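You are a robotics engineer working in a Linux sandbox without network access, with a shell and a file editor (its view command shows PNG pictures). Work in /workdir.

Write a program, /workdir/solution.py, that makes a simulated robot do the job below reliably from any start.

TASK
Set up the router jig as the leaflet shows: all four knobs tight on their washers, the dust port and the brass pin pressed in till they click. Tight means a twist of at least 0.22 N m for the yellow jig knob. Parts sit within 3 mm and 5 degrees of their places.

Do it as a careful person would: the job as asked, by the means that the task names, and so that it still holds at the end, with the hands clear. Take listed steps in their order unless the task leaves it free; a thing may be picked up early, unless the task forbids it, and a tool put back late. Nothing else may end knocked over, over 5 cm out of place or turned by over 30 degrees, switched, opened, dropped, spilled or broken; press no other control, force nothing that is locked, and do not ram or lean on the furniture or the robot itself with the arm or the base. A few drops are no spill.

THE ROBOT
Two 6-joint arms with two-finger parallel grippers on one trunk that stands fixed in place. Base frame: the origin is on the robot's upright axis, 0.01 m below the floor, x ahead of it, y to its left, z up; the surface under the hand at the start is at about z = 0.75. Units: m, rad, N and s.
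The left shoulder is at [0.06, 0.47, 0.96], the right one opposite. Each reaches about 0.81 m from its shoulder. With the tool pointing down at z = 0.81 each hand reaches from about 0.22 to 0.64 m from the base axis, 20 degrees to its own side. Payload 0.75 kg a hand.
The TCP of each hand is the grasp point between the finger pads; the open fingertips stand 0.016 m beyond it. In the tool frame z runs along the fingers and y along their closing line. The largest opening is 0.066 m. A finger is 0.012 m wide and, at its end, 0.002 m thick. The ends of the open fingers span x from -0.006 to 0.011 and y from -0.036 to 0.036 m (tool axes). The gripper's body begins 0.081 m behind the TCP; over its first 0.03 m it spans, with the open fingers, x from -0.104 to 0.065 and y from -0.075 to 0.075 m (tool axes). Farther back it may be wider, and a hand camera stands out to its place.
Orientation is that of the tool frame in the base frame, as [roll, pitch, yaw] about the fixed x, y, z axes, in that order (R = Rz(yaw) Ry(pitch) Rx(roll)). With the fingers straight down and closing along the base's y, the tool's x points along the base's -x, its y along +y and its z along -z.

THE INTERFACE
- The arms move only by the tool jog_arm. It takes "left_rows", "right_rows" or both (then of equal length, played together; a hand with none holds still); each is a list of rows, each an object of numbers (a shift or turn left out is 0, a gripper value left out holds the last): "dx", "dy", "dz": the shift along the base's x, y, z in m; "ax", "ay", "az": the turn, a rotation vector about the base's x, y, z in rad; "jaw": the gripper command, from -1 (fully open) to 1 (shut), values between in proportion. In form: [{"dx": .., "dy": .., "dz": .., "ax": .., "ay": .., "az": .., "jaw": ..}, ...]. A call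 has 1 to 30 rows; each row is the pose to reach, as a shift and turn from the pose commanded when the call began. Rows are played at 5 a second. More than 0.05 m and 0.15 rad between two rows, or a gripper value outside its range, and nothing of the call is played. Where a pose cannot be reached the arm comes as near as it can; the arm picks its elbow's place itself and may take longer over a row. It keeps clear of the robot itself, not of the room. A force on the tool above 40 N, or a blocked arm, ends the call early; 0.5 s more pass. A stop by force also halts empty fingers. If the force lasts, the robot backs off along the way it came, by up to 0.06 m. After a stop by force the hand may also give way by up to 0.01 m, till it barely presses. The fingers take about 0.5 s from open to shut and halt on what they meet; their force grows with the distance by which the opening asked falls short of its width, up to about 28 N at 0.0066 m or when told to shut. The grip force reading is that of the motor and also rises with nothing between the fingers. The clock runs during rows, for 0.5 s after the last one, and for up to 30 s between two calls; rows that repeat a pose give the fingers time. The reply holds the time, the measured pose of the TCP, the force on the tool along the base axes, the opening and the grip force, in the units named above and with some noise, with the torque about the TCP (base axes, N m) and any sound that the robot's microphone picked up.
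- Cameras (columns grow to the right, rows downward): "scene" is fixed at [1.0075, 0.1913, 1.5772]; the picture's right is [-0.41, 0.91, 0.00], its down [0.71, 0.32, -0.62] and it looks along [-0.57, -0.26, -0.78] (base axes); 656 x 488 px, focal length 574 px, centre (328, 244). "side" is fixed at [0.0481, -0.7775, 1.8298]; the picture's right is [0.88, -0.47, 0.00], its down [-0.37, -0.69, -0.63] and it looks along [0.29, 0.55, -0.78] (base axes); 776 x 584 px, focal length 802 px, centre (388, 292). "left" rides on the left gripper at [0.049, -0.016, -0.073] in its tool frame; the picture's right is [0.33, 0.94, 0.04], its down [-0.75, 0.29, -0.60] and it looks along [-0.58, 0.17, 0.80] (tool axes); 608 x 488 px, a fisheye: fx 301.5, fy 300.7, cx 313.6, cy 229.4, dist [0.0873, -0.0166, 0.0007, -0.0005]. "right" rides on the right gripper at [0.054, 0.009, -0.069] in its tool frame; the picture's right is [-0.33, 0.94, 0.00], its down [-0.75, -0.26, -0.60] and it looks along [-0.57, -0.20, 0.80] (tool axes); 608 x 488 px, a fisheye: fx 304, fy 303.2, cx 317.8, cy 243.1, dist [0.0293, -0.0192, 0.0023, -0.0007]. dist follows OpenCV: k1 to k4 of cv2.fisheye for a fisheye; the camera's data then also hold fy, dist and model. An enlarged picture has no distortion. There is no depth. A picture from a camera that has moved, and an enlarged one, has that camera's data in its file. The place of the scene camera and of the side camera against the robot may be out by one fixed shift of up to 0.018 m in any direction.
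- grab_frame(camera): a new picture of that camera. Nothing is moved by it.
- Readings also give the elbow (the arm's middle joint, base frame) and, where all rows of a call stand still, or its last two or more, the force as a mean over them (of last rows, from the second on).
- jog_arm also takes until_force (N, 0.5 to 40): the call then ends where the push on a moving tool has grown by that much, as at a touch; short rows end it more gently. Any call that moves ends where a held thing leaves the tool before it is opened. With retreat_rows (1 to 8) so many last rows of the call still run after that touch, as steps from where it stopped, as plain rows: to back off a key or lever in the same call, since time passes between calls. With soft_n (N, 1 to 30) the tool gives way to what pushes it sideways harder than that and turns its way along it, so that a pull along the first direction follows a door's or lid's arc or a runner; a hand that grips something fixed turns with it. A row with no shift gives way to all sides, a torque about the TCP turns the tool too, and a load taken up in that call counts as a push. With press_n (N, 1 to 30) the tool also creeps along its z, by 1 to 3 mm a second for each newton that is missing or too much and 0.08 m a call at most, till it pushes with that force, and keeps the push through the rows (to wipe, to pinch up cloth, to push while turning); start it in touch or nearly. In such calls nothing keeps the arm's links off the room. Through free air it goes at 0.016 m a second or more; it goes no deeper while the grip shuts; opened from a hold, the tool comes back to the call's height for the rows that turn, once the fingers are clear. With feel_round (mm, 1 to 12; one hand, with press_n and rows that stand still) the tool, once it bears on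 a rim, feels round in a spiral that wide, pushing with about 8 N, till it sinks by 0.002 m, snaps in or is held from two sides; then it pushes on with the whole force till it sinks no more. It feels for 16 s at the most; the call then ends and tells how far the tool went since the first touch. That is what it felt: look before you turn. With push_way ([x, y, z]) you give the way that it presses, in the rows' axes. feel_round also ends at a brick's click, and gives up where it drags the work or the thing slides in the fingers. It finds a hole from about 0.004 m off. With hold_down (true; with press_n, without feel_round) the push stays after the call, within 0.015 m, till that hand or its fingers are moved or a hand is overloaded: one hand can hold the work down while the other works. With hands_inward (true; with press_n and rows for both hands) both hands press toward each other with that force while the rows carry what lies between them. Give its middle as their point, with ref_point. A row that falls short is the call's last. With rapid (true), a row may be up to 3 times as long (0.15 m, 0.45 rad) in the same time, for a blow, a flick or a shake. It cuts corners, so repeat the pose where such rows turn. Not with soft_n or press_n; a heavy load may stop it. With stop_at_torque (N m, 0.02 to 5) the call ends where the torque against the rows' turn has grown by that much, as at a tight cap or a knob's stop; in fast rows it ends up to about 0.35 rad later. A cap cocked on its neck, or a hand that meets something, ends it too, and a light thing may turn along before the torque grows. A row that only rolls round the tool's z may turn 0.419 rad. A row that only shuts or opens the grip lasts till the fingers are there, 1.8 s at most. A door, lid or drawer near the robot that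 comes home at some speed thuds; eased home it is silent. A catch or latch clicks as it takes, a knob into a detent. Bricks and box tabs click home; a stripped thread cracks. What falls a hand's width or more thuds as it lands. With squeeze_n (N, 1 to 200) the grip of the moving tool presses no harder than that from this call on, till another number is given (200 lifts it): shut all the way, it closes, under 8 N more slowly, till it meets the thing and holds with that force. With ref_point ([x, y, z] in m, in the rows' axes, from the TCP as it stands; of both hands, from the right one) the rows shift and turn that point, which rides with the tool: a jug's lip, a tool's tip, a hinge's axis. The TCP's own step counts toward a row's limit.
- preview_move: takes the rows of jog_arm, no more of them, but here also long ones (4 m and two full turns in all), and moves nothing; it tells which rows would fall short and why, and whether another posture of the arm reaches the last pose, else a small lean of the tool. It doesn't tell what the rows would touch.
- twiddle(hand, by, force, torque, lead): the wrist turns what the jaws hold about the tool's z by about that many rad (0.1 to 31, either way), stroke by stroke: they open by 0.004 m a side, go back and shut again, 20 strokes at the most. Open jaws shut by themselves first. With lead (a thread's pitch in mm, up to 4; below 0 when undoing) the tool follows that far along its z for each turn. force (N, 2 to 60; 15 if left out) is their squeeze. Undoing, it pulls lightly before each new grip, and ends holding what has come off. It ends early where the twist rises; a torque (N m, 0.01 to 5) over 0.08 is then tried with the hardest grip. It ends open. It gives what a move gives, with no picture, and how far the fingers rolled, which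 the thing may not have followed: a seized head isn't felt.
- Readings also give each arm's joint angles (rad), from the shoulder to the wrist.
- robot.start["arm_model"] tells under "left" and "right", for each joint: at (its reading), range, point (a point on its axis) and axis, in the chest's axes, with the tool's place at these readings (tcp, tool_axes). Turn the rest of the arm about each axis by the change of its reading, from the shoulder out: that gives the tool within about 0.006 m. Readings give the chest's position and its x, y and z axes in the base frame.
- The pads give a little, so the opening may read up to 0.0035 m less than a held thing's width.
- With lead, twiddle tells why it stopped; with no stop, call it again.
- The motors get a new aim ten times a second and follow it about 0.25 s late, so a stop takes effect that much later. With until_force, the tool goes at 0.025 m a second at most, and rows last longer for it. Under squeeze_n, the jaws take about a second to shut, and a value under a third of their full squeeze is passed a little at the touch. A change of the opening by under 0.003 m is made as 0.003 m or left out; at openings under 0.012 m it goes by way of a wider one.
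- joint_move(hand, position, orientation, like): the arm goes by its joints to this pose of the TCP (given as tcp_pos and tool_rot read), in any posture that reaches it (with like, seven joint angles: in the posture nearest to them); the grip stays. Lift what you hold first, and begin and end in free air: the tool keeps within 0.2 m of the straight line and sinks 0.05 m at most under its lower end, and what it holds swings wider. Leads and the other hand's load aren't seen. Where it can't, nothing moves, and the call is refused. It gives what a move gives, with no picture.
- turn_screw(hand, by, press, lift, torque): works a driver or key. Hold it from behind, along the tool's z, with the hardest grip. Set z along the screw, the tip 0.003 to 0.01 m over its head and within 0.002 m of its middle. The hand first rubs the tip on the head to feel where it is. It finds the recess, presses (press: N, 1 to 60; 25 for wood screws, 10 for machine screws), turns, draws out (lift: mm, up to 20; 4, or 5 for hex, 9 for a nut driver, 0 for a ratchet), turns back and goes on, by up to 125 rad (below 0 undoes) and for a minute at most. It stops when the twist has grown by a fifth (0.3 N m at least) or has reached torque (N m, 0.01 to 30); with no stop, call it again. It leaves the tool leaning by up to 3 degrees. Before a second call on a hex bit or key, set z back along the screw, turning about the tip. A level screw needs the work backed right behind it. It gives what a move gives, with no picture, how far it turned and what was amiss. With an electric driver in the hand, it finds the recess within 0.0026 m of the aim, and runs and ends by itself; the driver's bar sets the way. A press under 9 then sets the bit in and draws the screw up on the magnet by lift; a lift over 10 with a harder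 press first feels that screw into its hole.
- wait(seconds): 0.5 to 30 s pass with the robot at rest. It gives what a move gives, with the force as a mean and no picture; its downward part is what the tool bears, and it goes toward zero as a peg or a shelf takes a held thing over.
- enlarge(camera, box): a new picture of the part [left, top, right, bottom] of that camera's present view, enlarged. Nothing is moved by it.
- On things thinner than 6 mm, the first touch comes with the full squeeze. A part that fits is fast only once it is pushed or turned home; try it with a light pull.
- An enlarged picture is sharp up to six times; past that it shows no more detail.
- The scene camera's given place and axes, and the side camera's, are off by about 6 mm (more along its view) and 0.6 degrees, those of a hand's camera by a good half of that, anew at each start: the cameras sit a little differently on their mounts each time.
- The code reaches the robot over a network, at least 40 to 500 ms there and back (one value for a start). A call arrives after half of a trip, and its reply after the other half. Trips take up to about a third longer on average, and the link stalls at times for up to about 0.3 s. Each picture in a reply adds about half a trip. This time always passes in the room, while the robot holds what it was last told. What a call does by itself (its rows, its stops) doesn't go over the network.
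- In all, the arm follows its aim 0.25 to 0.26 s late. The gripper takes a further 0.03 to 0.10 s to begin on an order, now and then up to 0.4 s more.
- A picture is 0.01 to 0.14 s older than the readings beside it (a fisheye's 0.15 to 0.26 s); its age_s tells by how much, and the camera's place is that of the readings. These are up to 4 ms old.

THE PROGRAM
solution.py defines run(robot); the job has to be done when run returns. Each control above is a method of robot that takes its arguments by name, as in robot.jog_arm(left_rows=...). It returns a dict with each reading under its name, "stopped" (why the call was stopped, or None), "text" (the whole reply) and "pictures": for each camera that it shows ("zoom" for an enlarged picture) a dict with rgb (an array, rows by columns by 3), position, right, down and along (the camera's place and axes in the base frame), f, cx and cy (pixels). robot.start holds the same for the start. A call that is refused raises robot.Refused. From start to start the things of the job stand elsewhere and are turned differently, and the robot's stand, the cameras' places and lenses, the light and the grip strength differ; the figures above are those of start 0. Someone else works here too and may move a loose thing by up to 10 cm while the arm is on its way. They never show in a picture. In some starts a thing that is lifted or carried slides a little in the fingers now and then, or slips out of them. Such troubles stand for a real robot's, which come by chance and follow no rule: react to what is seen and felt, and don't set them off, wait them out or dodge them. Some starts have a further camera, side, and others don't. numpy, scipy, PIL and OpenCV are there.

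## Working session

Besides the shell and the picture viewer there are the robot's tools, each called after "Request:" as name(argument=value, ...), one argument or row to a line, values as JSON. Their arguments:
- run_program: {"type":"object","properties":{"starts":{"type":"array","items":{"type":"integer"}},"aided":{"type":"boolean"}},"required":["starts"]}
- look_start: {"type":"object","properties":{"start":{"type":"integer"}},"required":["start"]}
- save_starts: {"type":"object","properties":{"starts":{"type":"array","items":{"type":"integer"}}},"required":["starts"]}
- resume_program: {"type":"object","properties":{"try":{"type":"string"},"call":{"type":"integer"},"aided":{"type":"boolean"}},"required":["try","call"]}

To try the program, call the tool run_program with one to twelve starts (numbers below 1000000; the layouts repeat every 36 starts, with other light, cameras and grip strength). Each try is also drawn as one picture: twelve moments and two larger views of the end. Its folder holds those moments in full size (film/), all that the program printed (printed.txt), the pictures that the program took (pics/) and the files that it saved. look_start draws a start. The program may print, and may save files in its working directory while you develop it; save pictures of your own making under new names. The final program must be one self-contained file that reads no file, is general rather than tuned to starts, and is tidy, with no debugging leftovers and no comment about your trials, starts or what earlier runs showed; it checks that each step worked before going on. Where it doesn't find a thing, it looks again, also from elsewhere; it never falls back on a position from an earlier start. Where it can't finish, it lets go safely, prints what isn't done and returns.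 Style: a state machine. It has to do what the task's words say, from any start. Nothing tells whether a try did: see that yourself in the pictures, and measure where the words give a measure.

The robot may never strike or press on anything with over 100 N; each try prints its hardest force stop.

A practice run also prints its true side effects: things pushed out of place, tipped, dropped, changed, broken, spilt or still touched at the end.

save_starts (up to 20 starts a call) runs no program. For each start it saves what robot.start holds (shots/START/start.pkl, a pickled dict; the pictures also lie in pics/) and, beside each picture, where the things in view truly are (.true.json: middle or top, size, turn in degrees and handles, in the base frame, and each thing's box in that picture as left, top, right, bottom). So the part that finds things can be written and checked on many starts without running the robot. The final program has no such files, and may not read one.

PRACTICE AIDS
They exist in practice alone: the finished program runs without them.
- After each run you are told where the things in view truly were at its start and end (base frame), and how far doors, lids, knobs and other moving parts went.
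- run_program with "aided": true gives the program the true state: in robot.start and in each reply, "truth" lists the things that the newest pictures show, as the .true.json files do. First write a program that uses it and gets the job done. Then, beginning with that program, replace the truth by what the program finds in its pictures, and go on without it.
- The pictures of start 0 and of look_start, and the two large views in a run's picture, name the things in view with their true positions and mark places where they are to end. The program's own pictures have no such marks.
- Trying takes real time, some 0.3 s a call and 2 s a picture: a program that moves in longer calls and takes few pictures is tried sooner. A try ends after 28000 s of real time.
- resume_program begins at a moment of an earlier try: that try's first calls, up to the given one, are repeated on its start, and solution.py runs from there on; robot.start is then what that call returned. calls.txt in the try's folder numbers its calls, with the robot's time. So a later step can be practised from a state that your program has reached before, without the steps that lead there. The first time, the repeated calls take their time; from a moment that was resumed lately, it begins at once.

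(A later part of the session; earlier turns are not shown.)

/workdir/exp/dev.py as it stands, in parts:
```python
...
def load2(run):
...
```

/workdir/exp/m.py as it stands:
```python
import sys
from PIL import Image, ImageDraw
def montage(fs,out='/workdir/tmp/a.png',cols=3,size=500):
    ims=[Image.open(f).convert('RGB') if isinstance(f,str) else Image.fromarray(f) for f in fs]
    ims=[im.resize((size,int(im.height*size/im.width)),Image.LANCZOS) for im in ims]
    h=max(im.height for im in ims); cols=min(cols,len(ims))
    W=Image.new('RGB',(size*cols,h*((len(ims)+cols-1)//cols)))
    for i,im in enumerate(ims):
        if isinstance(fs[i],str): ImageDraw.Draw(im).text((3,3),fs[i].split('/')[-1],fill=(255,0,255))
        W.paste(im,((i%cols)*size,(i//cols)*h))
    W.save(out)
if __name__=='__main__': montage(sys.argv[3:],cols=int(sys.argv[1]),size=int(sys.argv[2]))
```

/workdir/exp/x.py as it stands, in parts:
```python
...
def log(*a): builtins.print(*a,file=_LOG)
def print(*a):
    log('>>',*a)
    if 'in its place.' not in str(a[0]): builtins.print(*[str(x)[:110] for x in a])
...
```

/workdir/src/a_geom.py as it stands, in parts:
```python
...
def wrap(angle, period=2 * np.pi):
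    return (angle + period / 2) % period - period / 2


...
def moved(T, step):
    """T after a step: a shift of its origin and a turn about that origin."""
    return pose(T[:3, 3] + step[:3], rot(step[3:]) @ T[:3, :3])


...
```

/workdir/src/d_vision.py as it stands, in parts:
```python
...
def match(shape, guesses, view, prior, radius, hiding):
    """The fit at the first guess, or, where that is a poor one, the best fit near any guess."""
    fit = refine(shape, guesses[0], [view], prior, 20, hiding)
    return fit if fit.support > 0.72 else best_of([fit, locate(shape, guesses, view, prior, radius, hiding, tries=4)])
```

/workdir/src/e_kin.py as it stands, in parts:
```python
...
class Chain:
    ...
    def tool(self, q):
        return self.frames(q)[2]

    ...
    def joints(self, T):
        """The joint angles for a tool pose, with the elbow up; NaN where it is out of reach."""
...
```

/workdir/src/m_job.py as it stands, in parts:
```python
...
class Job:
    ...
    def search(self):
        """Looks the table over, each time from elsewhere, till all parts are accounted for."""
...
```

Request:
run_program(
  starts=[3,5,6,9,11,14],
  aided=true,
)

```text
start 3: the program ran to its end; ended at 4834 s after 3157 calls; force stops 5, the hardest at 40 N; side effects: none; picture: runs/013_start3/film.png
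truly, at the start (base frame, m): router jig base middle [0.551, -0.02, 0.79], turned -101.0 degrees; beech jig fence middle [0.355, -0.158, 0.768], turned -82.0 degrees; red feather comb middle [0.528, 0.251, 0.757], turned 16.0 degrees; red feather comb middle [0.358, 0.294, 0.757], turned -80.0 degrees; thick nylon washer middle [0.704, -0.305, 0.744], turned -95.0 degrees; thick nylon washer middle [0.469, -0.298, 0.753], turned -164.0 degrees; thick nylon washer middle [0.503, -0.354, 0.753], turned 47.0 degrees; thick nylon washer middle [0.303, 0.003, 0.744], turned -80.0 degrees; yellow jig knob middle [0.612, -0.27, 0.76], turned 179.0 degrees; yellow jig knob middle [0.529, -0.294, 0.76], turned 45.0 degrees; yellow jig knob middle [0.587, -0.208, 0.76], turned 72.0 degrees; yellow jig knob middle [0.59, -0.363, 0.76], turned -149.0 degrees; dust port middle [0.394, 0.102, 0.763], turned -117.0 degrees; brass starting pin middle [0.322, 0.139, 0.756], turned 37.0 degrees; router jig parts board middle [0.484, -0.015, 0.75], turned -83.0 degrees
truly, at the end (base frame, m): router jig base middle [0.437, 0.026, 0.79], turned -97.0 degrees; beech jig fence middle [0.489, 0.02, 0.792], turned -97.0 degrees; red feather comb middle [0.404, -0.034, 0.781], turned -97.0 degrees; red feather comb middle [0.42, 0.098, 0.781], turned -97.0 degrees; thick nylon washer middle [0.476, -0.084, 0.815], turned -122.0 degrees; thick nylon washer middle [0.501, 0.123, 0.815], turned 146.0 degrees; thick nylon washer middle [0.407, 0.08, 0.794], turned 135.0 degrees; thick nylon washer middle [0.391, -0.053, 0.794], turned -76.0 degrees; yellow jig knob middle [0.407, 0.079, 0.816], turned -126.0 degrees; yellow jig knob middle [0.476, -0.084, 0.83], turned -172.0 degrees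; yellow jig knob middle [0.501, 0.123, 0.83], turned -112.0 degrees; yellow jig knob middle [0.391, -0.053, 0.809], turned 5.0 degrees; dust port middle [0.491, 0.02, 0.823], turned 102.0 degrees; brass starting pin middle [0.456, 0.148, 0.789], turned 26.0 degrees
Setback in CHECK: the brass pin doesn't sit in its place
Setback in TAKE: the brass pin doesn't show in the fingers
Setback in RECOVER: the left arm can't follow a straight line there
Setback in RECOVER: the left arm's move ended early: stopped in row 7 (left hand): the force on the tool passe
Setback in RECOVER: the left arm can't follow a straight line there
Setback in RECOVER: the left arm can't follow a straight line there
Setback in RECOVER: the left arm's move ended early: stopped in row 2 (left hand): the force on the tool passe
Setback in RECOVER: the left arm can't follow a straight line there
Setback in RECOVER: the left arm's move ended early: stopped in row 3 (left hand): the force on the tool passe
SKIP brass pin
Setback in PRESS: the dust port didn't click
Setback in CHECK: the dust port doesn't sit in its place
Setback in PRESS: the left arm's move ended early: stopped in row 3 (left hand): the force on the tool passed 
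SKIP dust port
Setback in CARRY: the washer doesn't go onto its place
Setback in CARRY: the washer doesn't go onto its place
Setback in CARRY: the washer doesn't go onto its place
Setback in CARRY: the washer doesn't go onto its place
Setback in CARRY: the washer doesn't go onto its place
Setback in CARRY: the right arm's move ended early: stopped in row 8 (right hand): the force on the tool passe
Setback in CARRY: the knob doesn't go onto its place
Setback in CARRY: the knob doesn't go onto its place
Setback in CHECK: the knob doesn't sit in its place
Not done: knob
real 6934 cpu 473

start 5: the program ran to its end; ended at 6698 s after 3565 calls; force stops 1, the hardest at 40 N; side effects: none; picture: runs/013_start5/film.png
truly, at the start (base frame, m): router jig base middle [0.585, 0.051, 0.789], turned 77.0 degrees; beech jig fence middle [0.377, -0.017, 0.767], turned 88.0 degrees; red feather comb middle [0.491, 0.383, 0.757], turned -22.0 degrees; red feather comb middle [0.392, 0.317, 0.757], turned -82.0 degrees; thick nylon washer middle [0.603, -0.207, 0.752], turned 149.0 degrees; thick nylon washer middle [0.352, -0.242, 0.752], turned 116.0 degrees; thick nylon washer middle [0.29, 0.064, 0.743], turned 16.0 degrees; thick nylon washer middle [0.581, -0.28, 0.752], turned -104.0 degrees; yellow jig knob middle [0.655, -0.166, 0.749], turned 115.0 degrees; yellow jig knob middle [0.301, -0.231, 0.75], turned -99.0 degrees; yellow jig knob middle [0.477, -0.405, 0.759], turned 35.0 degrees; yellow jig knob middle [0.423, -0.3, 0.759], turned -130.0 degrees; dust port middle [0.447, 0.186, 0.761], turned -29.0 degrees; brass starting pin middle [0.415, 0.032, 0.755], turned -61.0 degrees; router jig parts board middle [0.478, -0.02, 0.749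], turned -92.0 degrees
truly, at the end (base frame, m): router jig base middle [0.412, -0.015, 0.789], turned 89.0 degrees; beech jig fence middle [0.359, -0.015, 0.791], turned 89.0 degrees; red feather comb middle [0.439, 0.049, 0.781], turned 89.0 degrees; red feather comb middle [0.436, -0.086, 0.781], turned 88.0 degrees; thick nylon washer middle [0.448, -0.066, 0.794], turned 169.0 degrees; thick nylon washer middle [0.357, -0.12, 0.815], turned 122.0 degrees; thick nylon washer middle [0.361, 0.091, 0.815], turned -30.0 degrees; thick nylon washer middle [0.45, 0.069, 0.794], turned -113.0 degrees; yellow jig knob middle [0.537, -0.103, 0.759], turned 134.0 degrees; yellow jig knob middle [0.583, 0.021, 0.763], turned 163.0 degrees; yellow jig knob middle [0.357, -0.12, 0.83], turned 179.0 degrees; yellow jig knob middle [0.561, -0.007, 0.759], turned 13.0 degrees; dust port middle [0.356, -0.014, 0.823], turned -175.0 degrees; brass starting pin middle [0.404, -0.142, 0.782], turned -90.0 degrees
Setback in PRESS: the left arm's move ended early: stopped in row 3 (left hand): the force on the tool passed 
Setback in CHECK: the dust port doesn't sit in its place
Setback in TAKE: the knob is not where it was
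Setback in CHOOSE: there is no way to bring the knob to its place
Setback in TAKE: the fingers missed the knob
SKIP knob
Setback in CHOOSE: there is no way to bring the knob to its place
Setback in CHOOSE: there is no way to bring the knob to its place
Not done: knob, knob
real 7818 cpu 1454

start 6: the program ran to its end; ended at 413 s after 197 calls; force stops 2, the hardest at 42 N; side effects: none; picture: runs/013_start6/film.png
truly, at the start (base frame, m): router jig base middle [0.513, -0.127, 0.782], turned -108.0 degrees; beech jig fence middle [0.376, 0.077, 0.76], turned -91.0 degrees; red feather comb middle [0.628, 0.251, 0.749], turned 123.0 degrees; red feather comb middle [0.511, 0.305, 0.747], turned 24.0 degrees; thick nylon washer middle [0.445, -0.485, 0.745], turned 113.0 degrees; thick nylon washer middle [0.335, -0.367, 0.745], turned -24.0 degrees; thick nylon washer middle [0.29, -0.066, 0.735], turned -154.0 degrees; thick nylon washer middle [0.535, -0.394, 0.745], turned 149.0 degrees; yellow jig knob middle [0.387, -0.294, 0.752], turned 17.0 degrees; yellow jig knob middle [0.243, -0.46, 0.742], turned -70.0 degrees; yellow jig knob middle [0.305, -0.305, 0.752], turned 151.0 degrees; yellow jig knob middle [0.36, -0.47, 0.752], turned 87.0 degrees; dust port middle [0.498, 0.223, 0.755], turned -91.0 degrees; brass starting pin middle [0.466, 0.075, 0.747], turned -119.0 degrees; router jig parts board middle [0.471, -0.112, 0.741], turned -97.0 degrees
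truly, at the end (base frame, m): router jig base middle [0.428, -0.023, 0.782], turned -22.0 degrees; beech jig fence middle [0.548, 0.139, 0.757], turned -166.0 degrees; red feather comb middle [0.628, 0.251, 0.749], turned 123.0 degrees; red feather comb middle [0.511, 0.305, 0.747], turned 24.0 degrees; thick nylon washer middle [0.445, -0.485, 0.745], turned 113.0 degrees; thick nylon washer middle [0.335, -0.367, 0.745], turned -24.0 degrees; thick nylon washer middle [0.29, -0.066, 0.735], turned -154.0 degrees; thick nylon washer middle [0.535, -0.394, 0.745], turned 149.0 degrees; yellow jig knob middle [0.387, -0.294, 0.752], turned 17.0 degrees; yellow jig knob middle [0.243, -0.46, 0.742], turned -70.0 degrees; yellow jig knob middle [0.305, -0.305, 0.752], turned 151.0 degrees; yellow jig knob middle [0.36, -0.47, 0.752], turned 87.0 degrees; dust port middle [0.498, 0.223, 0.755], turned -91.0 degrees; brass starting pin middle [0.466, 0.075, 0.747], turned -117.0 degrees
Setback in CARRY: the right arm can't follow a straight line there
Setback in RECOVER: the right arm's move ended early: stopped in row 7 (right hand): the arm was blocked; the 
Setback in RECOVER: the right arm's move ended early: stopped in row 11 (right hand): the force on the tool pa
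Setback in RECOVER: the right arm's move ended early: stopped in row 9 (right hand): the force on the tool pas
Setback in RECOVER: no free way for the right arm
Setback in RECOVER: no free way for the right arm
Setback in RECOVER: no free way for the right arm
Setback in RECOVER: no free way for the right arm
Setback in RECOVER: no free way for the right arm
Setback in RECOVER: no free way for the right arm
Setback in RECOVER: no free way for the right arm
Setback in RECOVER: no free way for the right arm
Setback in RECOVER: no free way for the right arm
Setback in RECOVER: no free way for the right arm
Setback in RECOVER: no free way for the right arm
Setback in FINISH: no free way for the right arm
Not done: fence, dust port, washer, knob
real 448 cpu 50

start 9: the program ran to its end; ended at 655 s after 330 calls; force stops 1, the hardest at 40 N; side effects: none; picture: runs/013_start9/film.png
truly, at the start (base frame, m): router jig base middle [0.47, 0.045, 0.789], turned -102.0 degrees; beech jig fence middle [0.286, -0.087, 0.766], turned 90.0 degrees; red feather comb middle [0.538, 0.417, 0.755], turned 122.0 degrees; red feather comb middle [0.553, 0.309, 0.755], turned -123.0 degrees; thick nylon washer middle [0.491, -0.359, 0.751], turned 130.0 degrees; thick nylon washer middle [0.307, -0.374, 0.751], turned -39.0 degrees; thick nylon washer middle [0.578, -0.055, 0.751], turned -124.0 degrees; thick nylon washer middle [0.331, -0.108, 0.751], turned -10.0 degrees; yellow jig knob middle [0.55, -0.334, 0.758], turned 131.0 degrees; yellow jig knob middle [0.607, -0.159, 0.748], turned -50.0 degrees; yellow jig knob middle [0.299, -0.279, 0.758], turned 76.0 degrees; yellow jig knob middle [0.578, -0.276, 0.758], turned -174.0 degrees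; dust port middle [0.312, 0.213, 0.761], turned 177.0 degrees; brass starting pin middle [0.36, 0.253, 0.753], turned 10.0 degrees; router jig parts board middle [0.428, 0.024, 0.747], turned -90.0 degrees
truly, at the end (base frame, m): router jig base middle [0.462, 0.039, 0.789], turned -104.0 degrees; beech jig fence middle [0.286, -0.087, 0.766], turned 90.0 degrees; red feather comb middle [0.421, -0.018, 0.78], turned -104.0 degrees; red feather comb middle [0.553, 0.309, 0.755], turned -123.0 degrees; thick nylon washer middle [0.406, -0.036, 0.793], turned 103.0 degrees; thick nylon washer middle [0.307, -0.374, 0.751], turned -39.0 degrees; thick nylon washer middle [0.578, -0.055, 0.751], turned -124.0 degrees; thick nylon washer middle [0.331, -0.108, 0.751], turned -10.0 degrees; yellow jig knob middle [0.405, -0.036, 0.809], turned -9.0 degrees; yellow jig knob middle [0.607, -0.159, 0.748], turned -50.0 degrees; yellow jig knob middle [0.299, -0.279, 0.758], turned 76.0 degrees; yellow jig knob middle [0.578, -0.276, 0.758], turned -174.0 degrees; dust port middle [0.312, 0.213, 0.761], turned 177.0 degrees; brass starting pin middle [0.36, 0.253, 0.753], turned 10.0 degrees
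The jig is set up.
real 791 cpu 48

start 11: the program ran to its end; ended at 1692 s after 1273 calls; force stops 1, the hardest at 40 N; side effects: none; picture: runs/013_start11/film.png
truly, at the start (base frame, m): router jig base middle [0.499, -0.01, 0.795], turned -86.0 degrees; beech jig fence middle [0.351, 0.0, 0.774], turned 96.0 degrees; red feather comb middle [0.419, 0.371, 0.763], turned -157.0 degrees; red feather comb middle [0.378, 0.266, 0.763], turned -99.0 degrees; thick nylon washer middle [0.582, -0.303, 0.759], turned 125.0 degrees; thick nylon washer middle [0.29, -0.299, 0.759], turned 94.0 degrees; thick nylon washer middle [0.511, -0.364, 0.759], turned 111.0 degrees; thick nylon washer middle [0.27, 0.102, 0.749], turned 139.0 degrees; yellow jig knob middle [0.548, -0.206, 0.766], turned 135.0 degrees; yellow jig knob middle [0.29, -0.376, 0.766], turned -81.0 degrees; yellow jig knob middle [0.462, -0.238, 0.766], turned -9.0 degrees; yellow jig knob middle [0.29, -0.053, 0.766], turned -6.0 degrees; dust port middle [0.319, 0.318, 0.769], turned 39.0 degrees; brass starting pin middle [0.309, 0.208, 0.761], turned -44.0 degrees; router jig parts board middle [0.44, -0.002, 0.756], turned -91.0 degrees
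truly, at the end (base frame, m): router jig base middle [0.423, 0.025, 0.795], turned -96.0 degrees; beech jig fence middle [0.475, 0.02, 0.797], turned -96.0 degrees; red feather comb middle [0.391, -0.036, 0.787], turned -96.0 degrees; red feather comb middle [0.405, 0.097, 0.787], turned -96.0 degrees; thick nylon washer middle [0.551, -0.324, 0.759], turned 117.0 degrees; thick nylon washer middle [0.289, -0.299, 0.759], turned -97.0 degrees; thick nylon washer middle [0.526, -0.366, 0.759], turned -179.0 degrees; thick nylon washer middle [0.27, 0.102, 0.749], turned 139.0 degrees; yellow jig knob middle [0.548, -0.206, 0.766], turned 135.0 degrees; yellow jig knob middle [0.29, -0.376, 0.766], turned -81.0 degrees; yellow jig knob middle [0.462, -0.238, 0.766], turned -9.0 degrees; yellow jig knob middle [0.29, -0.053, 0.766], turned -6.0 degrees; dust port middle [0.477, 0.021, 0.832], turned 180.0 degrees; brass starting pin middle [0.441, 0.15, 0.788], turned 55.0 degrees
Setback in CARRY: the dust port doesn't go onto its place
Setback in PRESS: the left arm's move ended early: stopped in row 3 (left hand): the force on the tool passed 
Setback in CHECK: the dust port doesn't sit in its place
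SKIP dust port
Setback in CARRY: the left arm's move ended early: stopped in row 6 (left hand): the held thing left the tool;
Setback in CARRY: the washer doesn't go onto its place
Setback in CARRY: the washer doesn't go onto its place
Setback in CARRY: the right arm can't follow a straight line there
Setback in CARRY: the washer doesn't go onto its place
Setback in RECOVER: the right arm's move ended early: out of reach
Setback in RECOVER: the right arm's move ended early: out of reach
Setback in RECOVER: the right arm's move ended early: out of reach
Setback in RECOVER: the right arm's move ended early: out of reach
Setback in RECOVER: the right arm's move ended early: out of reach
Setback in RECOVER: the right arm's move ended early: out of reach
Setback in RECOVER: the right arm's move ended early: out of reach
Setback in RECOVER: the right arm's move ended early: out of reach
Setback in FINISH: the right arm's move ended early: out of reach
Not done: washer, washer, washer, washer, knob, knob, knob, knob
real 2201 cpu 99

start 14: the program ran to its end; ended at 890 s after 397 calls; force stops 0; side effects: none; picture: runs/013_start14/film.png
truly, at the start (base frame, m): router jig base middle [0.509, 0.023, 0.79], turned -89.0 degrees; beech jig fence middle [0.348, -0.034, 0.767], turned -94.0 degrees; red feather comb middle [0.539, 0.315, 0.757], turned 110.0 degrees; red feather comb middle [0.372, 0.285, 0.757], turned -21.0 degrees; thick nylon washer middle [0.526, -0.389, 0.753], turned 167.0 degrees; thick nylon washer middle [0.457, -0.311, 0.753], turned -5.0 degrees; thick nylon washer middle [0.576, -0.341, 0.753], turned 122.0 degrees; thick nylon washer middle [0.461, -0.369, 0.753], turned 45.0 degrees; yellow jig knob middle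 [0.598, -0.214, 0.759], turned 124.0 degrees; yellow jig knob middle [0.312, -0.317, 0.759], turned 107.0 degrees; yellow jig knob middle [0.354, -0.282, 0.759], turned -159.0 degrees; yellow jig knob middle [0.367, -0.368, 0.759], turned -16.0 degrees; dust port middle [0.308, 0.21, 0.763], turned -67.0 degrees; brass starting pin middle [0.291, 0.283, 0.755], turned 30.0 degrees; router jig parts board middle [0.439, 0.002, 0.749], turned -89.0 degrees; router jig leaflet middle [0.776, -0.184, 0.868], turned -91.0 degrees
truly, at the end (base frame, m): router jig base middle [0.473, 0.033, 0.79], turned -120.0 degrees; beech jig fence middle [0.324, -0.027, 0.767], turned -105.0 degrees; red feather comb middle [0.539, 0.315, 0.757], turned 110.0 degrees; red feather comb middle [0.485, 0.107, 0.781], turned -120.0 degrees; thick nylon washer middle [0.526, -0.389, 0.753], turned 167.0 degrees; thick nylon washer middle [0.457, -0.311, 0.753], turned -5.0 degrees; thick nylon washer middle [0.576, -0.341, 0.753], turned 122.0 degrees; thick nylon washer middle [0.466, 0.095, 0.794], turned -47.0 degrees; yellow jig knob middle [0.598, -0.214, 0.759], turned 124.0 degrees; yellow jig knob middle [0.466, 0.095, 0.809], turned -152.0 degrees; yellow jig knob middle [0.354, -0.282, 0.759], turned -159.0 degrees; yellow jig knob middle [0.367, -0.368, 0.759], turned -16.0 degrees; dust port middle [0.303, 0.208, 0.762], turned -148.0 degrees; brass starting pin middle [0.29, 0.284, 0.755], turned 131.0 degrees
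Setback in TIGHTEN: the base is not where it was
The jig is set up.
real 1043 cpu 69
```

```bash
cd /workdir
cat > exp/sum.py <<'EOF'
"python3 exp/sum.py RUN [from to] : one line per state"
import sys,re
L=open(f'/workdir/runs/{sys.argv[1]}/log.txt').read().split('\n')
if len(sys.argv)>2:
    a,b=int(sys.argv[2]),int(sys.argv[3]); on=False
    for l in L:
        m=re.match(r'[A-Z]+ .*call=(\d+)',l)
        if m: on=a<=int(m[1])<b
        if on and (len(sys.argv)<5 or re.search(sys.argv[4],l) or m or l.startswith('>>')): print(re.sub(r'\[ ','[',re.sub(r' +',' ',l)).replace(' ]',']').replace(',','')[:170])
else:
    out=[];last=None
    for l in L:
        m=re.match(r'([A-Z]+) (.*) call=(\d+) real=(\d+)',l)
        if m and m[1]!='CHOOSE':
            if m[2]!=last: out.append(f'\n[{m[2][-5:]} t={m[4]}]'); last=m[2]
            out.append(m[1][:3].lower()+m[3])
        elif l.startswith('>> The'): out.append('OK')
        elif l.startswith('>>'): out.append('!')
    print(' '.join(out))
EOF
for s in 3 5 11; do echo "== $s"; python3 exp/sum.py 013_start$s | cut -c1-900; done; python3 exp/sum.py 013_start9;  python3 exp/sum.py 013_start14
```

```text
== 3

[ t=0] cal0 sea76 
[s pin t=297] pul125 tak146 car161 che188 pre191 che206 ! rec209 sea213 tak213 ! rec224 ! rec228 ! rec229 ! rec233 ! rec236 ! rec239 ! rec243 ! rec246 ! sea263 
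[fence t=836] tak382 tak385 car399 che420 OK 
[ port t=909] tak423 car436 pul443 tak469 car482 che521 pre524 ! rec548 sea552 che683 ! rec686 sea690 tak820 car831 che862 pre865 ! rec878 ! sea883 
[comb t=2198] tak1020 car1032 che1053 OK tak1056 car1064 che1078 OK 
[asher t=2308] tak1081 car1096 ! rec1231 car1233 tak1237 tak1239 car1253 ! rec1386 car1388 tak1392 tak1394 car1408 ! rec1539 car1541 tak1547 car1561 ! rec1696 car1698 tak1703 car1713 ! rec1844 car1846 tak1852 tak1854 car1868 che1888 OK tak1891 car1905 che1940 OK tak1943 car1958 ! rec2008 car2011 tak2018 car2025 che2045 OK tak2048 car2063 che2086 OK 
[knob t=3807] tak2089 car2100 tig2121 che2227 OK tak2231 car2242 tak2250 car2266 ! rec2388 car2390 tak2397 car2411 tig2444 che2552 OK tak2556 car2573 tig2608 che2710 OK tak2714 car2726 tak2734 car2748 ! rec2874 car2876 tak2883 car2897 tig3000 che3002 ! rec3006 sea3010 fin3154 !
== 5

[ t=0] cal0 sea71 
[s pin t=267] pul108 tak129 car143 tak151 car164 che180 pre183 che204 OK 
[fence t=444] tak207 car217 che236 OK 
[ port t=498] tak239 car250 che293 pre296 ! rec313 sea318 che318 ! rec321 sea325 tak325 car333 che351 pre354 che375 OK 
[comb t=764] pul378 pul402 tak425 car433 che451 OK tak454 car461 che482 OK 
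[asher t=974] tak485 car494 che545 OK tak548 car564 che588 OK tak591 tak593 car607 che739 OK tak742 car756 che888 OK 
[knob t=1676] tak891 car906 tak911 ! rec916 sea920 tak923 car939 tak944 ! rec946 sea950 tak953 ! rec967 ! sea971 tak971 car986 tig1018 che1113 OK ! rec1117 sea1121 ! rec1124 sea1128 tak1131 tak1134 car1142 tak1148 car1159 tak1166 car1177 tak1183 car1191 tak1198 car1205 tak1211 car1225 tak1231 car1241 tak1248 car1257 tak1264 car1273 tak1279 car1290 tak1297 car1305 tak1312 car1321 tak1328 car1342 tak1349 car1361 tak1368 car1378 tak1385 car1397 tak1404 car1415 tak1422 car1436 tak1442 car1454 tak1461 car1469 tak1476 car1490 tak1497 car1510 tak1517 car1527 tak1534 car1545 tak1552 car1565 tak1572 car1586 tak1593 car1605 tak1612 car1619 tak1626 car1633 tak1640 car1653 tak1660 car1672 tak1679 car1688 tak1695 car1706 tak1713 car1725 tak1732 car1742 tak1749 car1758 tak1765 car1776 tak1783 car1793 tak1800 car1810 tak1817 car1831 tak1838 car1846 tak1853 car1862 tak1869 car1882 tak1889 car1903 tak191
== 11

[ t=0] cal0 sea78 
[s pin t=285] pul119 tak144 car158 che179 pre182 che199 OK 
[fence t=416] tak202 car214 tak223 car234 che253 OK 
[ port t=509] tak256 car265 ! rec392 sea408 tak411 car421 che476 pre479 ! rec500 sea505 che505 ! rec509 ! sea513 
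[comb t=992] pul513 tak536 car546 che560 OK tak563 car574 ! rec575 sea582 tak585 car593 che607 OK 
[asher t=1163] tak610 car625 ! rec754 sea769 tak772 car787 ! rec916 car918 tak924 tak926 car940 ! rec1071 car1073 tak1079 tak1082 car1093 ! rec1223 ! rec1227 ! rec1232 ! rec1238 ! rec1243 ! rec1248 ! rec1254 ! rec1260 ! rec1265 fin1265 ! !

[ t=0] cal0 sea83 
[comb t=286] tak122 car134 che156 OK 
[asher t=343] tak159 car173 che193 OK 
[knob t=395] tak196 car203 tig219 che323 OK fin327 OK

[ t=0] cal0 sea77 
[comb t=315] pul128 tak148 car156 che171 OK 
[asher t=398] tak174 car185 che208 OK 
[knob t=480] tak211 car221 tak228 car241 tig260 ! rec364 sea374 che374 tig377 che390 OK fin394 OK
```

```bash
cd /workdir && python3 exp/sum.py 013_start9 196 327; python3 exp/sum.py 013_start14 260 394 | tail -32
```

```text
CHOOSE washer call=196 real=392 cpu=42
 plan knob seat right 0.2 at [548.7 -333.8 746.4] lean 1 open 52
TAKE knob call=196 real=395 cpu=44
 #34 knob sup=0.72/0.69 n=370 d=[0.4 0.2 -3.] [10. -5. 2.]
 trim [0.2 -0.1 -1.5] [0. 4. -3.] call 200
 jog201 q6=0.07 w=34.6 g=33.2 F [-6.0 -2.0 3.0] M [0.04 0.01 0.0] []
 #35 knob sup=0.75/0.68 n=310 d=[1.1 -0.1 0.6] [-7. 49. -4.]
CARRY knob call=203 real=407 cpu=44
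 dest True [414.7 -32. 796.2] lean 3 cam -0.1
 #36 knob sup=0.74/0.57 n=307 d=[-0.4 -0.1 -0.1] [-4. 13. 0.]
 #37 jig sup=0.89/0.82 n=327 d=[-0.1 1.2 -0.9] [-1. 2. -2.]
 #38 knob sup=0.81/0.70 n=159 d=[-0.3 -0.2 -0.2] [-8. 5. 3.]
 offset [0.9 0.8 20.1] tilt 17 F [0.2 0.4 2.2]
 trim [-0.4 -0.2 -0.6] [-3. -2. -2.] call 216
 #39 knob sup=0.78/0.68 n=158 d=[0.1 -0.1 -0.] [-3. -5. 2.]
 offset [0.4 0.5 7.4] tilt 7 F [6.8 8.5 13.5]
 jog219 q6=-2.58 w=34.6 g=32.9 F [7.3 9.1 12.6] M [-0.36 0.18 0.04] []
TIGHTEN knob call=219 real=436 cpu=45
 offset [0.4 0.5 7.4] tilt 7 F [7.3 9.1 12.6]
 jog220 {'stop_at_torque': 0.3} q6=1.20 w=34.6 g=32.9 F [-0.4 -1.3 3.0] M [0.42 -0.1 0.07] []
 jog221 {'stop_at_torque': 0.3} q6=2.90 w=34.7 g=33.2 F [0.8 0.6 2.4] M [0.08 0.26 0.09] []
 #40 jig sup=0.86/0.79 n=280 d=[0.8 -0.6 -1.2] [-0. 2. 1.]
 #41 knob sup=0.74/0.67 n=447 d=[0.5 -0.3 1.] [-27. -17. -20.]
 trim [-0.2 -0.6 -1.2] [-8. -3. 1.] call 233
 jog234 q6=-2.30 w=34.6 g=33.1 F [4.1 4.9 -0.9] M [-0.02 0.1 0.01] []
 offset [0.2 0.3 6.4] tilt 6 F [4.1 4.9 -0.9]
 jog235 {'stop_at_torque': 0.3} q6=1.49 w=34.6 g=33.0 F [3.0 3.8 -8.1] M [-0.57 0.45 0.06] []
 jog236 {'stop_at_torque': 0.3} q6=2.91 w=34.6 g=32.3 F [0.3 -0.1 -8.5] M [-0.34 0.17 0.03] []
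 #42 jig sup=0.90/0.83 n=314 d=[-1. -0.6 -0.6] [1. 1. -0.]
 #43 knob sup=0.78/0.72 n=455 d=[-0.2 -1.2 -2.6] [5. -14. -13.]
 trim [0.4 0.7 -1.3] [-1. 4. -0.] call 248
 jog249 q6=-2.32 w=34.8 g=33.0 F [5.1 6.8 0.0] M [-0.3 0.18 0.07] []
 offset [0.6 -0.1 5.4] tilt 12 F [5.1 6.8 0.0]
 jog250 {'stop_at_torque': 0.3} q6=1.47 w=34.8 g=32.9 F [4.8 7.5 -0.1] M [-0.35 0.12 0.08] []
 jog251 {'stop_at_torque': 0.3} q6=2.90 w=34.8 g=32.6 F [5.7 7.3 -1.0] M [-0.5 0.15 0.1] []
 #44 jig sup=0.90/0.81 n=306 d=[-1.7 -2.1 -0.9] [0. 1. 9.]
 #45 knob sup=0.76/0.69 n=449 d=[0.1 0.9 0.2] [-10. -6. 0.]
 trim [0.4 1.4 0.9] [4. -4. 3.] call 263
 jog264 q6=-2.34 w=34.9 g=33.0 F [6.0 6.7 0.8] M [-0.35 0.05 -0.02] []
 offset [-0. 0.2 4.5] tilt 11 F [6.0 6.7 0.8]
 jog265 {'stop_at_torque': 0.3} q6=1.44 w=34.8 g=32.6 F [1.7 1.8 -0.3] M [-0.77 0.39 0.11] []
 jog266 {'stop_at_torque': 0.3} q6=2.90 w=34.8 g=32.9 F [-1.8 -0.9 -1.5] M [-0.38 0.15 0.08] []
 #46 jig sup=0.91/0.85 n=314 d=[-2.8 1.7 -1.6] [0. 2. -7.]
 #47 knob sup=0.77/0.71 n=432 d=[-3.6 -0.3 -3.8] [-13. -2. -2.]
 trim [-0.7 -0.9 -1.4] [-3. 1. -0.] call 278
 jog279 q6=-2.32 w=34.6 g=33.0 F [7.4 10.3 0.1] M [-0.04 -0.06 0.07] []
 offset [-0.2 -0. 3.5] tilt 11 F [7.4 10.3 0.1]
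 jog280 {'stop_at_torque': 0.3} q6=1.47 w=34.6 g=32.4 F [-6.3 -6.8 -2.1] M [0.4 -0.14 -0.01] []
 jog281 {'stop_at_torque': 0.3} q6=2.90 w=34.6 g=33.1 F [8.1 8.3 0.6] M [0.14 0.47 0.08] []
 #48 jig sup=0.90/0.79 n=297 d=[-2. -3.2 -1.4] [1. 1. 0.]
 #49 knob sup=0.75/0.68 n=460 d=[2. -2. -0.8] [-7. -22. 0.]
 trim [0.1 -0.5 -0.9] [-4. -3. -2.] call 289
 jog290 q6=-2.33 w=34.6 g=33.0 F [-1.5 -2.2 -2.9] M [0.1 -0.12 -0.01] []
 offset [-0.3 0.1 2.6] tilt 10 F [-1.5 -2.2 -2.9]
 jog291 {'stop_at_torque': 0.3} q6=1.45 w=34.6 g=32.9 F [8.4 11.6 -0.2] M [-0.4 -0.1 0.04] []
 jog292 {'stop_at_torque': 0.3} q6=2.91 w=34.6 g=32.6 F [2.2 4.1 -1.5] M [-0.19 0.33 0.06] []
 #50 jig sup=0.91/0.85 n=308 d=[-1.2 0.4 -0.5] [1. 1. -5.]
 #51 knob sup=0.77/0.71 n=457 d=[-0.4 -0.3 0.6] [-5. -13. -12.]
 trim [-0.2 -0.2 0.4] [-2. 0. -0.] call 302
 jog303 q6=-2.32 w=34.6 g=33.0 F [5.8 7.2 -0.2] M [-0.1 -0.12 0.06] []
 offset [-0. 0.1 1.4] tilt 12 F [5.8 7.2 -0.2]
 jog304 {'stop_at_torque': 0.3} q6=-1.55 w=34.6 g=33.3 F [8.5 11.3 0.0] M [-0.06 -0.02 0.05] []
 jog305 {'stop_at_torque': 0.3} q6=-0.41 w=34.6 g=32.7 F [3.0 2.6 -0.1] M [0.21 -0.07 0.1] []
 jog306 {'stop_at_torque': 0.3} q6=0.74 w=34.6 g=32.8 F [1.0 1.6 0.3] M [0.46 -0.31 0.07] []
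 jog307 {'stop_at_torque': 0.3} q6=1.89 w=34.6 g=33.0 F [1.0 0.7 0.3] M [0.56 -0.54 0.07] []
 jog308 {'stop_at_torque': 0.3} q6=2.90 w=34.6 g=33.5 F [7.0 9.0 -0.4] M [0.04 0.17 0.09] []
 #52 jig sup=0.90/0.83 n=297 d=[-1.8 -0.8 -0.4] [1. 2. -5.]
 #53 knob sup=0.75/0.65 n=448 d=[0.8 0. -0.1] [-9. -17. -6.]
 trim [0.1 -0.6 -1.3] [-1. 1. -1.] call 320
 jog321 q6=-2.33 w=34.6 g=33.0 F [5.5 7.4 -0.1] M [-0.07 -0.05 0.0] []
 offset [-0. 0.2 0.4] tilt 13 F [5.5 7.4 -0.1]
 jog322 {'stop_at_torque': 0.3} q6=-2.02 w=35.5 g=33.0 F [-5.2 -4.9 0.0] M [0.18 -0.14 0.05] ['stopped in row 10 (right hand): the force on the tool passed its limit at 4
CHECK knob call=323 real=777 cpu=46
 #54 jig sup=0.89/0.86 n=365 d=[3.1 -1.1 -0.5] [0. 2. -19.]
 #55 knob sup=0.72/0.66 n=463 d=[3.4 -0.9 -1.4] [-0. -5. 69.]
 offset [0.1 0.2 0.1] tilt 13 F [-1.1 -2.8 -4.9]
>> The knob is in its place.
 trim [0.7 -1.2 0.1] [-7. -2. 6.] call 354
 jog355 q6=2.34 w=34.0 g=24.1 F [-4.7 3.1 -1.8] M [-0.26 -0.15 0.05] []
 offset [0.1 0.2 1.1] tilt 29 F [-4.7 3.1 -1.8]
 jog356 {'stop_at_torque': 0.3} q6=1.20 w=34.0 g=23.8 F [1.7 -0.3 0.5] M [-0.32 0.09 0.08] []
 jog357 {'stop_at_torque': 0.3} q6=0.04 w=34.0 g=24.6 F [-9.1 9.3 -2.9] M [0.0 -0.02 0.05] []
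 jog358 {'stop_at_torque': 0.3} q6=-1.10 w=34.0 g=24.4 F [1.3 -1.1 -0.6] M [-0.04 0.27 0.06] []
 jog359 {'stop_at_torque': 0.3} q6=-2.23 w=34.0 g=24.5 F [-3.9 3.0 -2.3] M [-0.1 0.11 0.28] []
 jog360 {'stop_at_torque': 0.3} q6=-2.88 w=34.3 g=24.2 F [-0.8 1.2 -2.1] M [0.09 0.05 0.56] []
 #56 jig sup=0.14/0.06 n=304 d=[-3.1 0.7 -1.] [0. 0. 6.]
>> Setback in TIGHTEN: the base is not where it was
RECOVER knob call=364 real=984 cpu=64
 #57 jig sup=0.21/0.08 n=317 d=[-28.1 -18.5 -8.2] [0. -0. -278.]
 #58 jig sup=0.38/0.13 n=287 d=[5.4 9.8 -0.7] [0. -0. 0.]
 #59 jig sup=0.86/0.75 n=511 d=[-0. 0. -0.5] [-0. -1. -2.]
SEARCH knob call=374 real=1003 cpu=67
CHOOSE knob call=374 real=1003 cpu=67
CHECK knob call=374 real=1003 cpu=67
 #60 jig sup=0.81/0.64 n=429 d=[0.3 0.2 -0.6] [1. -1. 2.]
 #61 knob sup=0.69/0.65 n=438 d=[0.6 -0.1 -3.5] [4. 10. 37.]
 offset [-0.1 0.5 0.1] tilt 18 F [8.9 -6.2 -1.8]
TIGHTEN knob call=377 real=1008 cpu=68
 #62 jig sup=0.91/0.87 n=297 d=[-0.8 -0.1 -0.4] [-1. 2. -2.]
 #63 knob sup=0.71/0.68 n=457 d=[-0.7 0.2 0.1] [-26. 24. 1037.]
 trim [0.3 0.1 0.2] [4. -2. -1.] call 387
 jog388 q6=2.38 w=34.0 g=23.9 F [1.9 -0.8 5.8] M [-0.06 0.35 0.1] []
 offset [-0.1 0.3 0.] tilt 23 F [1.9 -0.8 5.8]
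 jog389 {'stop_at_torque': 0.3} q6=2.31 w=34.0 g=24.3 F [1.3 -0.2 1.3] M [-0.22 -0.07 -0.38] ['stopped in row 4 (left hand): the torque grew by the amount asked; the comm
CHECK knob call=390 real=1031 cpu=68
 #64 jig sup=0.90/0.84 n=291 d=[0.1 0.1 0.2] [-1. 2. -0.]
 #65 knob sup=0.70/0.66 n=447 d=[0.2 0. 0.7] [-4. 4. 5.]
 offset [-0.1 0.3 0.1] tilt 26 F [-1.8 2.0 -5.4]
>> The knob is in its place.
```

```bash
cd /workdir && sed -n '234,250p' runs/013_start9/calls.txt | tr '\n' ';'; echo; python3 exp/sum.py 013_start11 607 756 'offset|trim|dest|plan|jog|jig'; python3 exp/sum.py 013_start3 1078 1233 'offset|dest|plan|jog|jig'
```

```text
234 443.4 s jog_arm;235 449.8 s jog_arm;236 452.8 s jog_arm;237 454.1 s jog_arm;238 460.5 s jog_arm;239 463.8 s jog_arm;240 463.9 s enlarge;241 464.3 s enlarge;242 465.7 s jog_arm;243 466.8 s jog_arm;244 467.9 s jog_arm;245 468.9 s jog_arm;246 470.0 s jog_arm;247 471.1 s jog_arm;248 472.1 s jog_arm;249 473.9 s jog_arm;250 480.3 s jog_arm;
CHECK comb call=607 real=1158 cpu=66
 #122 jig sup=0.84/0.79 n=426 d=[-0.8 -0.7 -1.1] [-2. 1. -0.]
 offset [0.3 0.2 -0.6] tilt 10 F [-0.6 0.9 -4.6]
>> The comb is in its place.
CHOOSE comb call=610 real=1163 cpu=67
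 plan washer seat right 0.2 at [510.2 -365.4 755.6] lean 6 open 38
TAKE washer call=610 real=1163 cpu=67
 trim [4. -1.7 -0.4] [-11. -4. 8.] call 622
 jog623 q6=-1.16 w=25.2 g=33.0 F [1.8 0.3 -0.3] M [0.02 0.19 -0.01] []
CARRY washer call=625 real=1186 cpu=68
 dest True [464.1 -86.2 816.3] lean 4 cam -0.1
 #127 jig sup=0.85/0.78 n=394 d=[0.4 -1.5 -1.1] [2. -1. 3.]
 offset [-3. 1.8 21.9] tilt 9 F [10.1 8.9 -0.7]
 trim [3. 2.6 -4.] [-5. -2. 12.] call 640
 offset [-3.2 7.5 19.8] tilt 13 F [8.2 7.7 3.9]
 offset [1.7 2.8 20.2] tilt 17 F [10.0 9.7 -2.2]
 trim [1.2 1.3 -4.] [-8. 7. 2.] call 654
 offset [-6.1 3.3 20.9] tilt 15 F [6.3 5.8 -0.1]
 offset [3.7 3.3 21.4] tilt 22 F [3.3 1.3 -3.3]
 trim [2. 2.5 -3.6] [-2. 4. 4.] call 668
 offset [-4.1 3.1 20.] tilt 9 F [7.1 7.8 3.7]
 offset [0.9 0.5 20.9] tilt 15 F [6.6 7.0 -3.3]
 trim [2.3 2.7 -1.1] [2. 1. -1.] call 682
 offset [-4.6 4.9 20.5] tilt 18 F [6.9 6.3 0.8]
 offset [0.6 -1.6 21.4] tilt 88 F [5.8 6.7 -2.0]
 trim [1.8 1.4 -2.8] [-2. 6. 2.] call 696
 offset [-1.8 1.2 19.2] tilt 22 F [3.3 2.8 7.2]
 offset [-2.8 1.9 22.7] tilt 6 F [9.3 9.2 -1.5]
 trim [1.5 1.6 -4.3] [-6. 1. 16.] call 710
 offset [-3.2 3.6 19.6] tilt 16 F [8.5 6.6 4.0]
 offset [1.5 -0.5 20.1] tilt 16 F [3.7 3.3 -3.5]
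 trim [1.1 1.3 -3.6] [-2. 4. 3.] call 724
 offset [-5.4 1.7 20.7] tilt 16 F [4.3 4.0 -0.2]
 offset [4.2 4.5 21.3] tilt 11 F [6.7 6.8 -3.6]
 trim [1.5 1. -5.5] [-3. 7. 3.] call 738
 offset [-1. 1.6 19.4] tilt 9 F [3.3 4.4 5.8]
 offset [3.4 -2.1 20.] tilt 18 F [6.5 5.6 -1.2]
 trim [4.1 1.9 5.] [-0. -15. 10.] call 752
 offset [-6. 5.7 19.1] tilt 61 F [5.8 3.4 16.9]
>> Setback in CARRY: the washer doesn't go onto its place
RECOVER washer call=754 real=1411 cpu=71
 dest NONE
 #147 jig sup=0.86/0.81 n=607 d=[-0.8 -0.9 -0.6] [1. -1. 1.]
CHECK comb call=1078 real=2304 cpu=267
 #215 jig sup=0.86/0.78 n=463 d=[-0.4 -0.1 -0.8] [-0. -1. 0.]
 offset [-0.2 -0.2 -0.4] tilt 5 F [0.0 -0.4 -4.5]
>> The comb is in its place.
CHOOSE comb call=1081 real=2308 cpu=268
 plan washer seat right 0.1 at [501.7 -358.1 748.5] lean 6 open 38
TAKE washer call=1081 real=2308 cpu=268
 jog1094 q6=0.31 w=24.8 g=28.4 F [8.2 2.6 -0.2] M [-0.11 0.24 0.04] []
CARRY washer call=1096 real=2330 cpu=268
 dest True [482.1 -87.1 809.5] lean 5 cam -0.1
 #220 jig sup=0.82/0.75 n=512 d=[-0.1 -2.9 0.5] [0. -1. 3.]
 offset [-1.5 2.9 22.9] tilt 12 F [14.5 12.0 -0.5]
 offset [-3.1 4.7 18.3] tilt 10 F [12.8 10.7 3.9]
 offset [-3.5 4.4 17.8] tilt 6 F [12.3 9.6 3.2]
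 offset [-1.5 1.1 22.7] tilt 18 F [14.2 11.5 -1.7]
 offset [-4.1 4.1 17.9] tilt 7 F [13.7 11.9 3.2]
 offset [-0.4 7.2 17.8] tilt 5 F [13.5 11.0 3.2]
 offset [3.5 5. 23.3] tilt 18 F [13.4 12.2 -1.1]
 offset [-3.1 6.1 21.2] tilt 8 F [9.8 9.3 0.8]
 offset [-4.5 4.6 25.5] tilt 4 F [12.2 9.5 -2.1]
 offset [-0.9 7.9 19.1] tilt 11 F [10.0 9.7 0.8]
 offset [2.1 4.5 23.7] tilt 13 F [11.8 10.7 -1.9]
 offset [-4.5 2.7 18.2] tilt 7 F [12.1 9.6 2.2]
 offset [-1.2 5.8 17.7] tilt 7 F [13.2 11.3 2.4]
 offset [2. 4.2 23.9] tilt 14 F [13.5 11.5 -1.0]
 offset [-3.5 4.6 20.6] tilt 8 F [8.0 6.2 0.0]
 offset [-7.3 9.2 27.6] tilt 31 F [9.9 9.0 -1.1]
 offset [-1. 7.7 21.2] tilt 11 F [10.3 9.2 0.6]
 offset [1.6 3.7 25.2] tilt 15 F [13.0 11.4 -1.2]
 offset [-4.1 2.7 19.9] tilt 9 F [12.1 10.0 3.9]
 offset [-2.4 3.5 22.4] tilt 2 F [14.0 11.2 -2.9]
 offset [-4.4 5.9 23.3] tilt 14 F [7.7 6.6 1.5]
>> Setback in CARRY: the washer doesn't go onto its place
RECOVER washer call=1231 real=2513 cpu=270
 dest False [511.4 -357.5 748.3] lean 6 cam -0.1
```

```bash
cd /workdir && cat > tmp/k.py <<'EOF'
exec(open('/workdir/exp/dev.py').read())
X=[];Q=[];N=[]
for r,run in enumerate(['013_start3','013_start5','013_start11','013_start9','013_start14']):
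    D=load2(run)
    for n,name,aim,step,q,F,M,w,o,extra in D['calls']:
        if aim is None or o or any('stopped' in e for e in extra) or abs(F[2])>12: continue
        ch=D['arms'][name].chain; new=ch.joints(moved(ch.tool(aim),step)); d=wrap(new-q)
        if np.isfinite(d).all(): X.append(d);Q.append(q)
        if run=='013_start11' and 628<n<656: print(n,'aim',(new*1e3).round(),'q',(q*1e3).round(),'d',(d*1e3).round(),extra)
    del D
X=np.array(X)*1e3;Q=np.array(Q); pickle.dump((X,Q),open('/workdir/tmp/xq.pkl','wb'))
b=[.3,.45,.5,.55,.6,.65,.7,.8,.9,1.1,1.5,2,3]
for lo,hi in zip(b,b[1:]):
    m=(Q[:,2]>lo)&(Q[:,2]<=hi)
    if m.sum(): print(lo,m.sum(),*[np.percentile(X[m,j],[5,50,95]).round() for j in (0,1,2,4)])
EOF
python3 tmp/k.py | sed 's/\. / /g; s/  */ /g'
```

```text
629 aim [ 772 730 1039 6 1230 133.] q [ 761 812 991 7 1260 115.] d [ 11 -82 48 -1 -30 18.] []
631 aim [ 772 733 1041 1 1223 152.] q [ 763 812 993 3 1253 134.] d [ 9 -79 48 -2 -30 18.] []
632 aim [ 772 733 1041 -4 1223 156.] q [ 763 812 998 3 1253 134.] d [ 9 -79 43 -7 -30 22.] []
633 aim [ 772 733 1041 -8 1223 156.] q [ 764 810 1002 -5 1244 134.] d [ 8 -77 39 -3 -21 22.] []
634 aim [ 772 733 1041 -8 1223 157.] q [ 764 810 1002 -5 1244 134.] d [ 8 -77 39 -3 -21 23.] []
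635 aim [ 772 733 1041 -8 1223 157.] q [ 764 810 1002 -5 1244 134.] d [ 8 -77 39 -3 -21 23.] []
636 aim [ 772 733 1041 -8 1223 157.] q [ 764 810 1002 -5 1244 134.] d [ 8 -77 39 -3 -21 23.] []
637 aim [ 772 733 1041 -8 1223 157.] q [ 764 810 1002 -5 1244 134.] d [ 8 -77 39 -3 -21 23.] []
638 aim [ 772 733 1041 -8 1223 157.] q [ 764 810 1002 -5 1244 134.] d [ 8 -77 39 -3 -21 23.] []
639 aim [ 772 733 1041 -8 1223 157.] q [ 764 810 1002 -5 1244 134.] d [ 8 -77 39 -3 -21 23.] []
640 aim [ 772 733 1041 -8 1223 157.] q [ 764 810 1002 -5 1244 134.] d [ 8 -77 39 -3 -21 23.] []
641 aim [ 760 743 1054 1 1200 156.] q [ 756 810 1004 0 1230 134.] d [ 4 -67 50 1 -30 22.] []
643 aim [ 765 725 1043 1 1244 156.] q [ 756 808 1002 5 1262 138.] d [ 9 -83 41 -4 -18 18.] []
645 aim [ 773 729 1045 -2 1227 132.] q [ 764 808 1004 -2 1258 122.] d [ 9 -79 41 0 -31 10.] []
646 aim [ 773 729 1045 2 1220 139.] q [ 764 808 1004 -2 1250 120.] d [ 9 -79 41 4 -30 19.] []
647 aim [ 773 729 1045 3 1220 147.] q [ 764 808 1004 3 1244 124.] d [ 9 -79 41 0 -24 23.] []
648 aim [ 773 729 1045 -3 1219 147.] q [ 764 808 1005 2 1243 133.] d [ 9 -79 40 -5 -24 14.] []
649 aim [ 773 729 1045 -6 1219 147.] q [ 764 805 1011 -2 1241 133.] d [ 9 -76 34 -4 -22 14.] []
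650 aim [ 773 729 1046 2 1219 147.] q [ 764 805 1011 2 1239 133.] d [ 9 -76 35 -0 -20 14.] []
651 aim [ 773 729 1046 -3 1219 147.] q [ 764 805 1012 2 1237 133.] d [ 9 -76 34 -5 -18 14.] []
652 aim [ 773 729 1046 -6 1219 147.] q [ 764 805 1012 2 1237 133.] d [ 9 -76 34 -8 -18 14.] []
653 aim [ 773 729 1046 -8 1219 147.] q [ 764 805 1011 -3 1244 133.] d [ 9 -76 35 -5 -25 14.] []
654 aim [ 773 729 1046 2 1219 147.] q [ 764 805 1009 0 1248 133.] d [ 9 -76 37 2 -29 14.] []
655 aim [ 773 740 1058 2 1196 147.] q [ 764 805 1009 2 1227 133.] d [ 9 -65 49 -0 -31 14.] []
0.45 1 [-4 -4 -4.] [-19 -19 -19.] [9 9 9.] [-9 -9 -9.]
0.5 16 [-3 2 10.] [-33 -8 -3.] [-21 -8 20.] [-16 -1 10.]
0.55 27 [-6 2 15.] [-110 -31 -1.] [-31 -11 21.] [-23 -1 15.]
0.6 21 [-5 -1 11.] [-64 -10 -3.] [-21 -3 14.] [-28 -4 6.]
0.65 81 [-8 -5 3.] [-68 -38 -4.] [-21 5 26.] [-25 -12 7.]
0.7 1214 [-8 -4 3.] [-65 -17 -3.] [-18 2 21.] [-24 -10 5.]
0.8 697 [-2 8 12.] [-86 -67 -6.] [-14 40 58.] [-42 -31 5.]
0.9 1097 [-3 5 11.] [-79 -56 -4.] [-22 12 47.] [-38 -13 23.]
1.1 2333 [-8 -1 11.] [-69 -11 -1.] [-20 -6 28.] [-20 -2 21.]
1.5 874 [-6 2 13.] [-64 -40 0.] [-16 4 31.] [-27 -1 17.]
2 139 [-5 1 15.] [-54 -22 5.] [-16 1 24.] [-13 -1 9.]
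```

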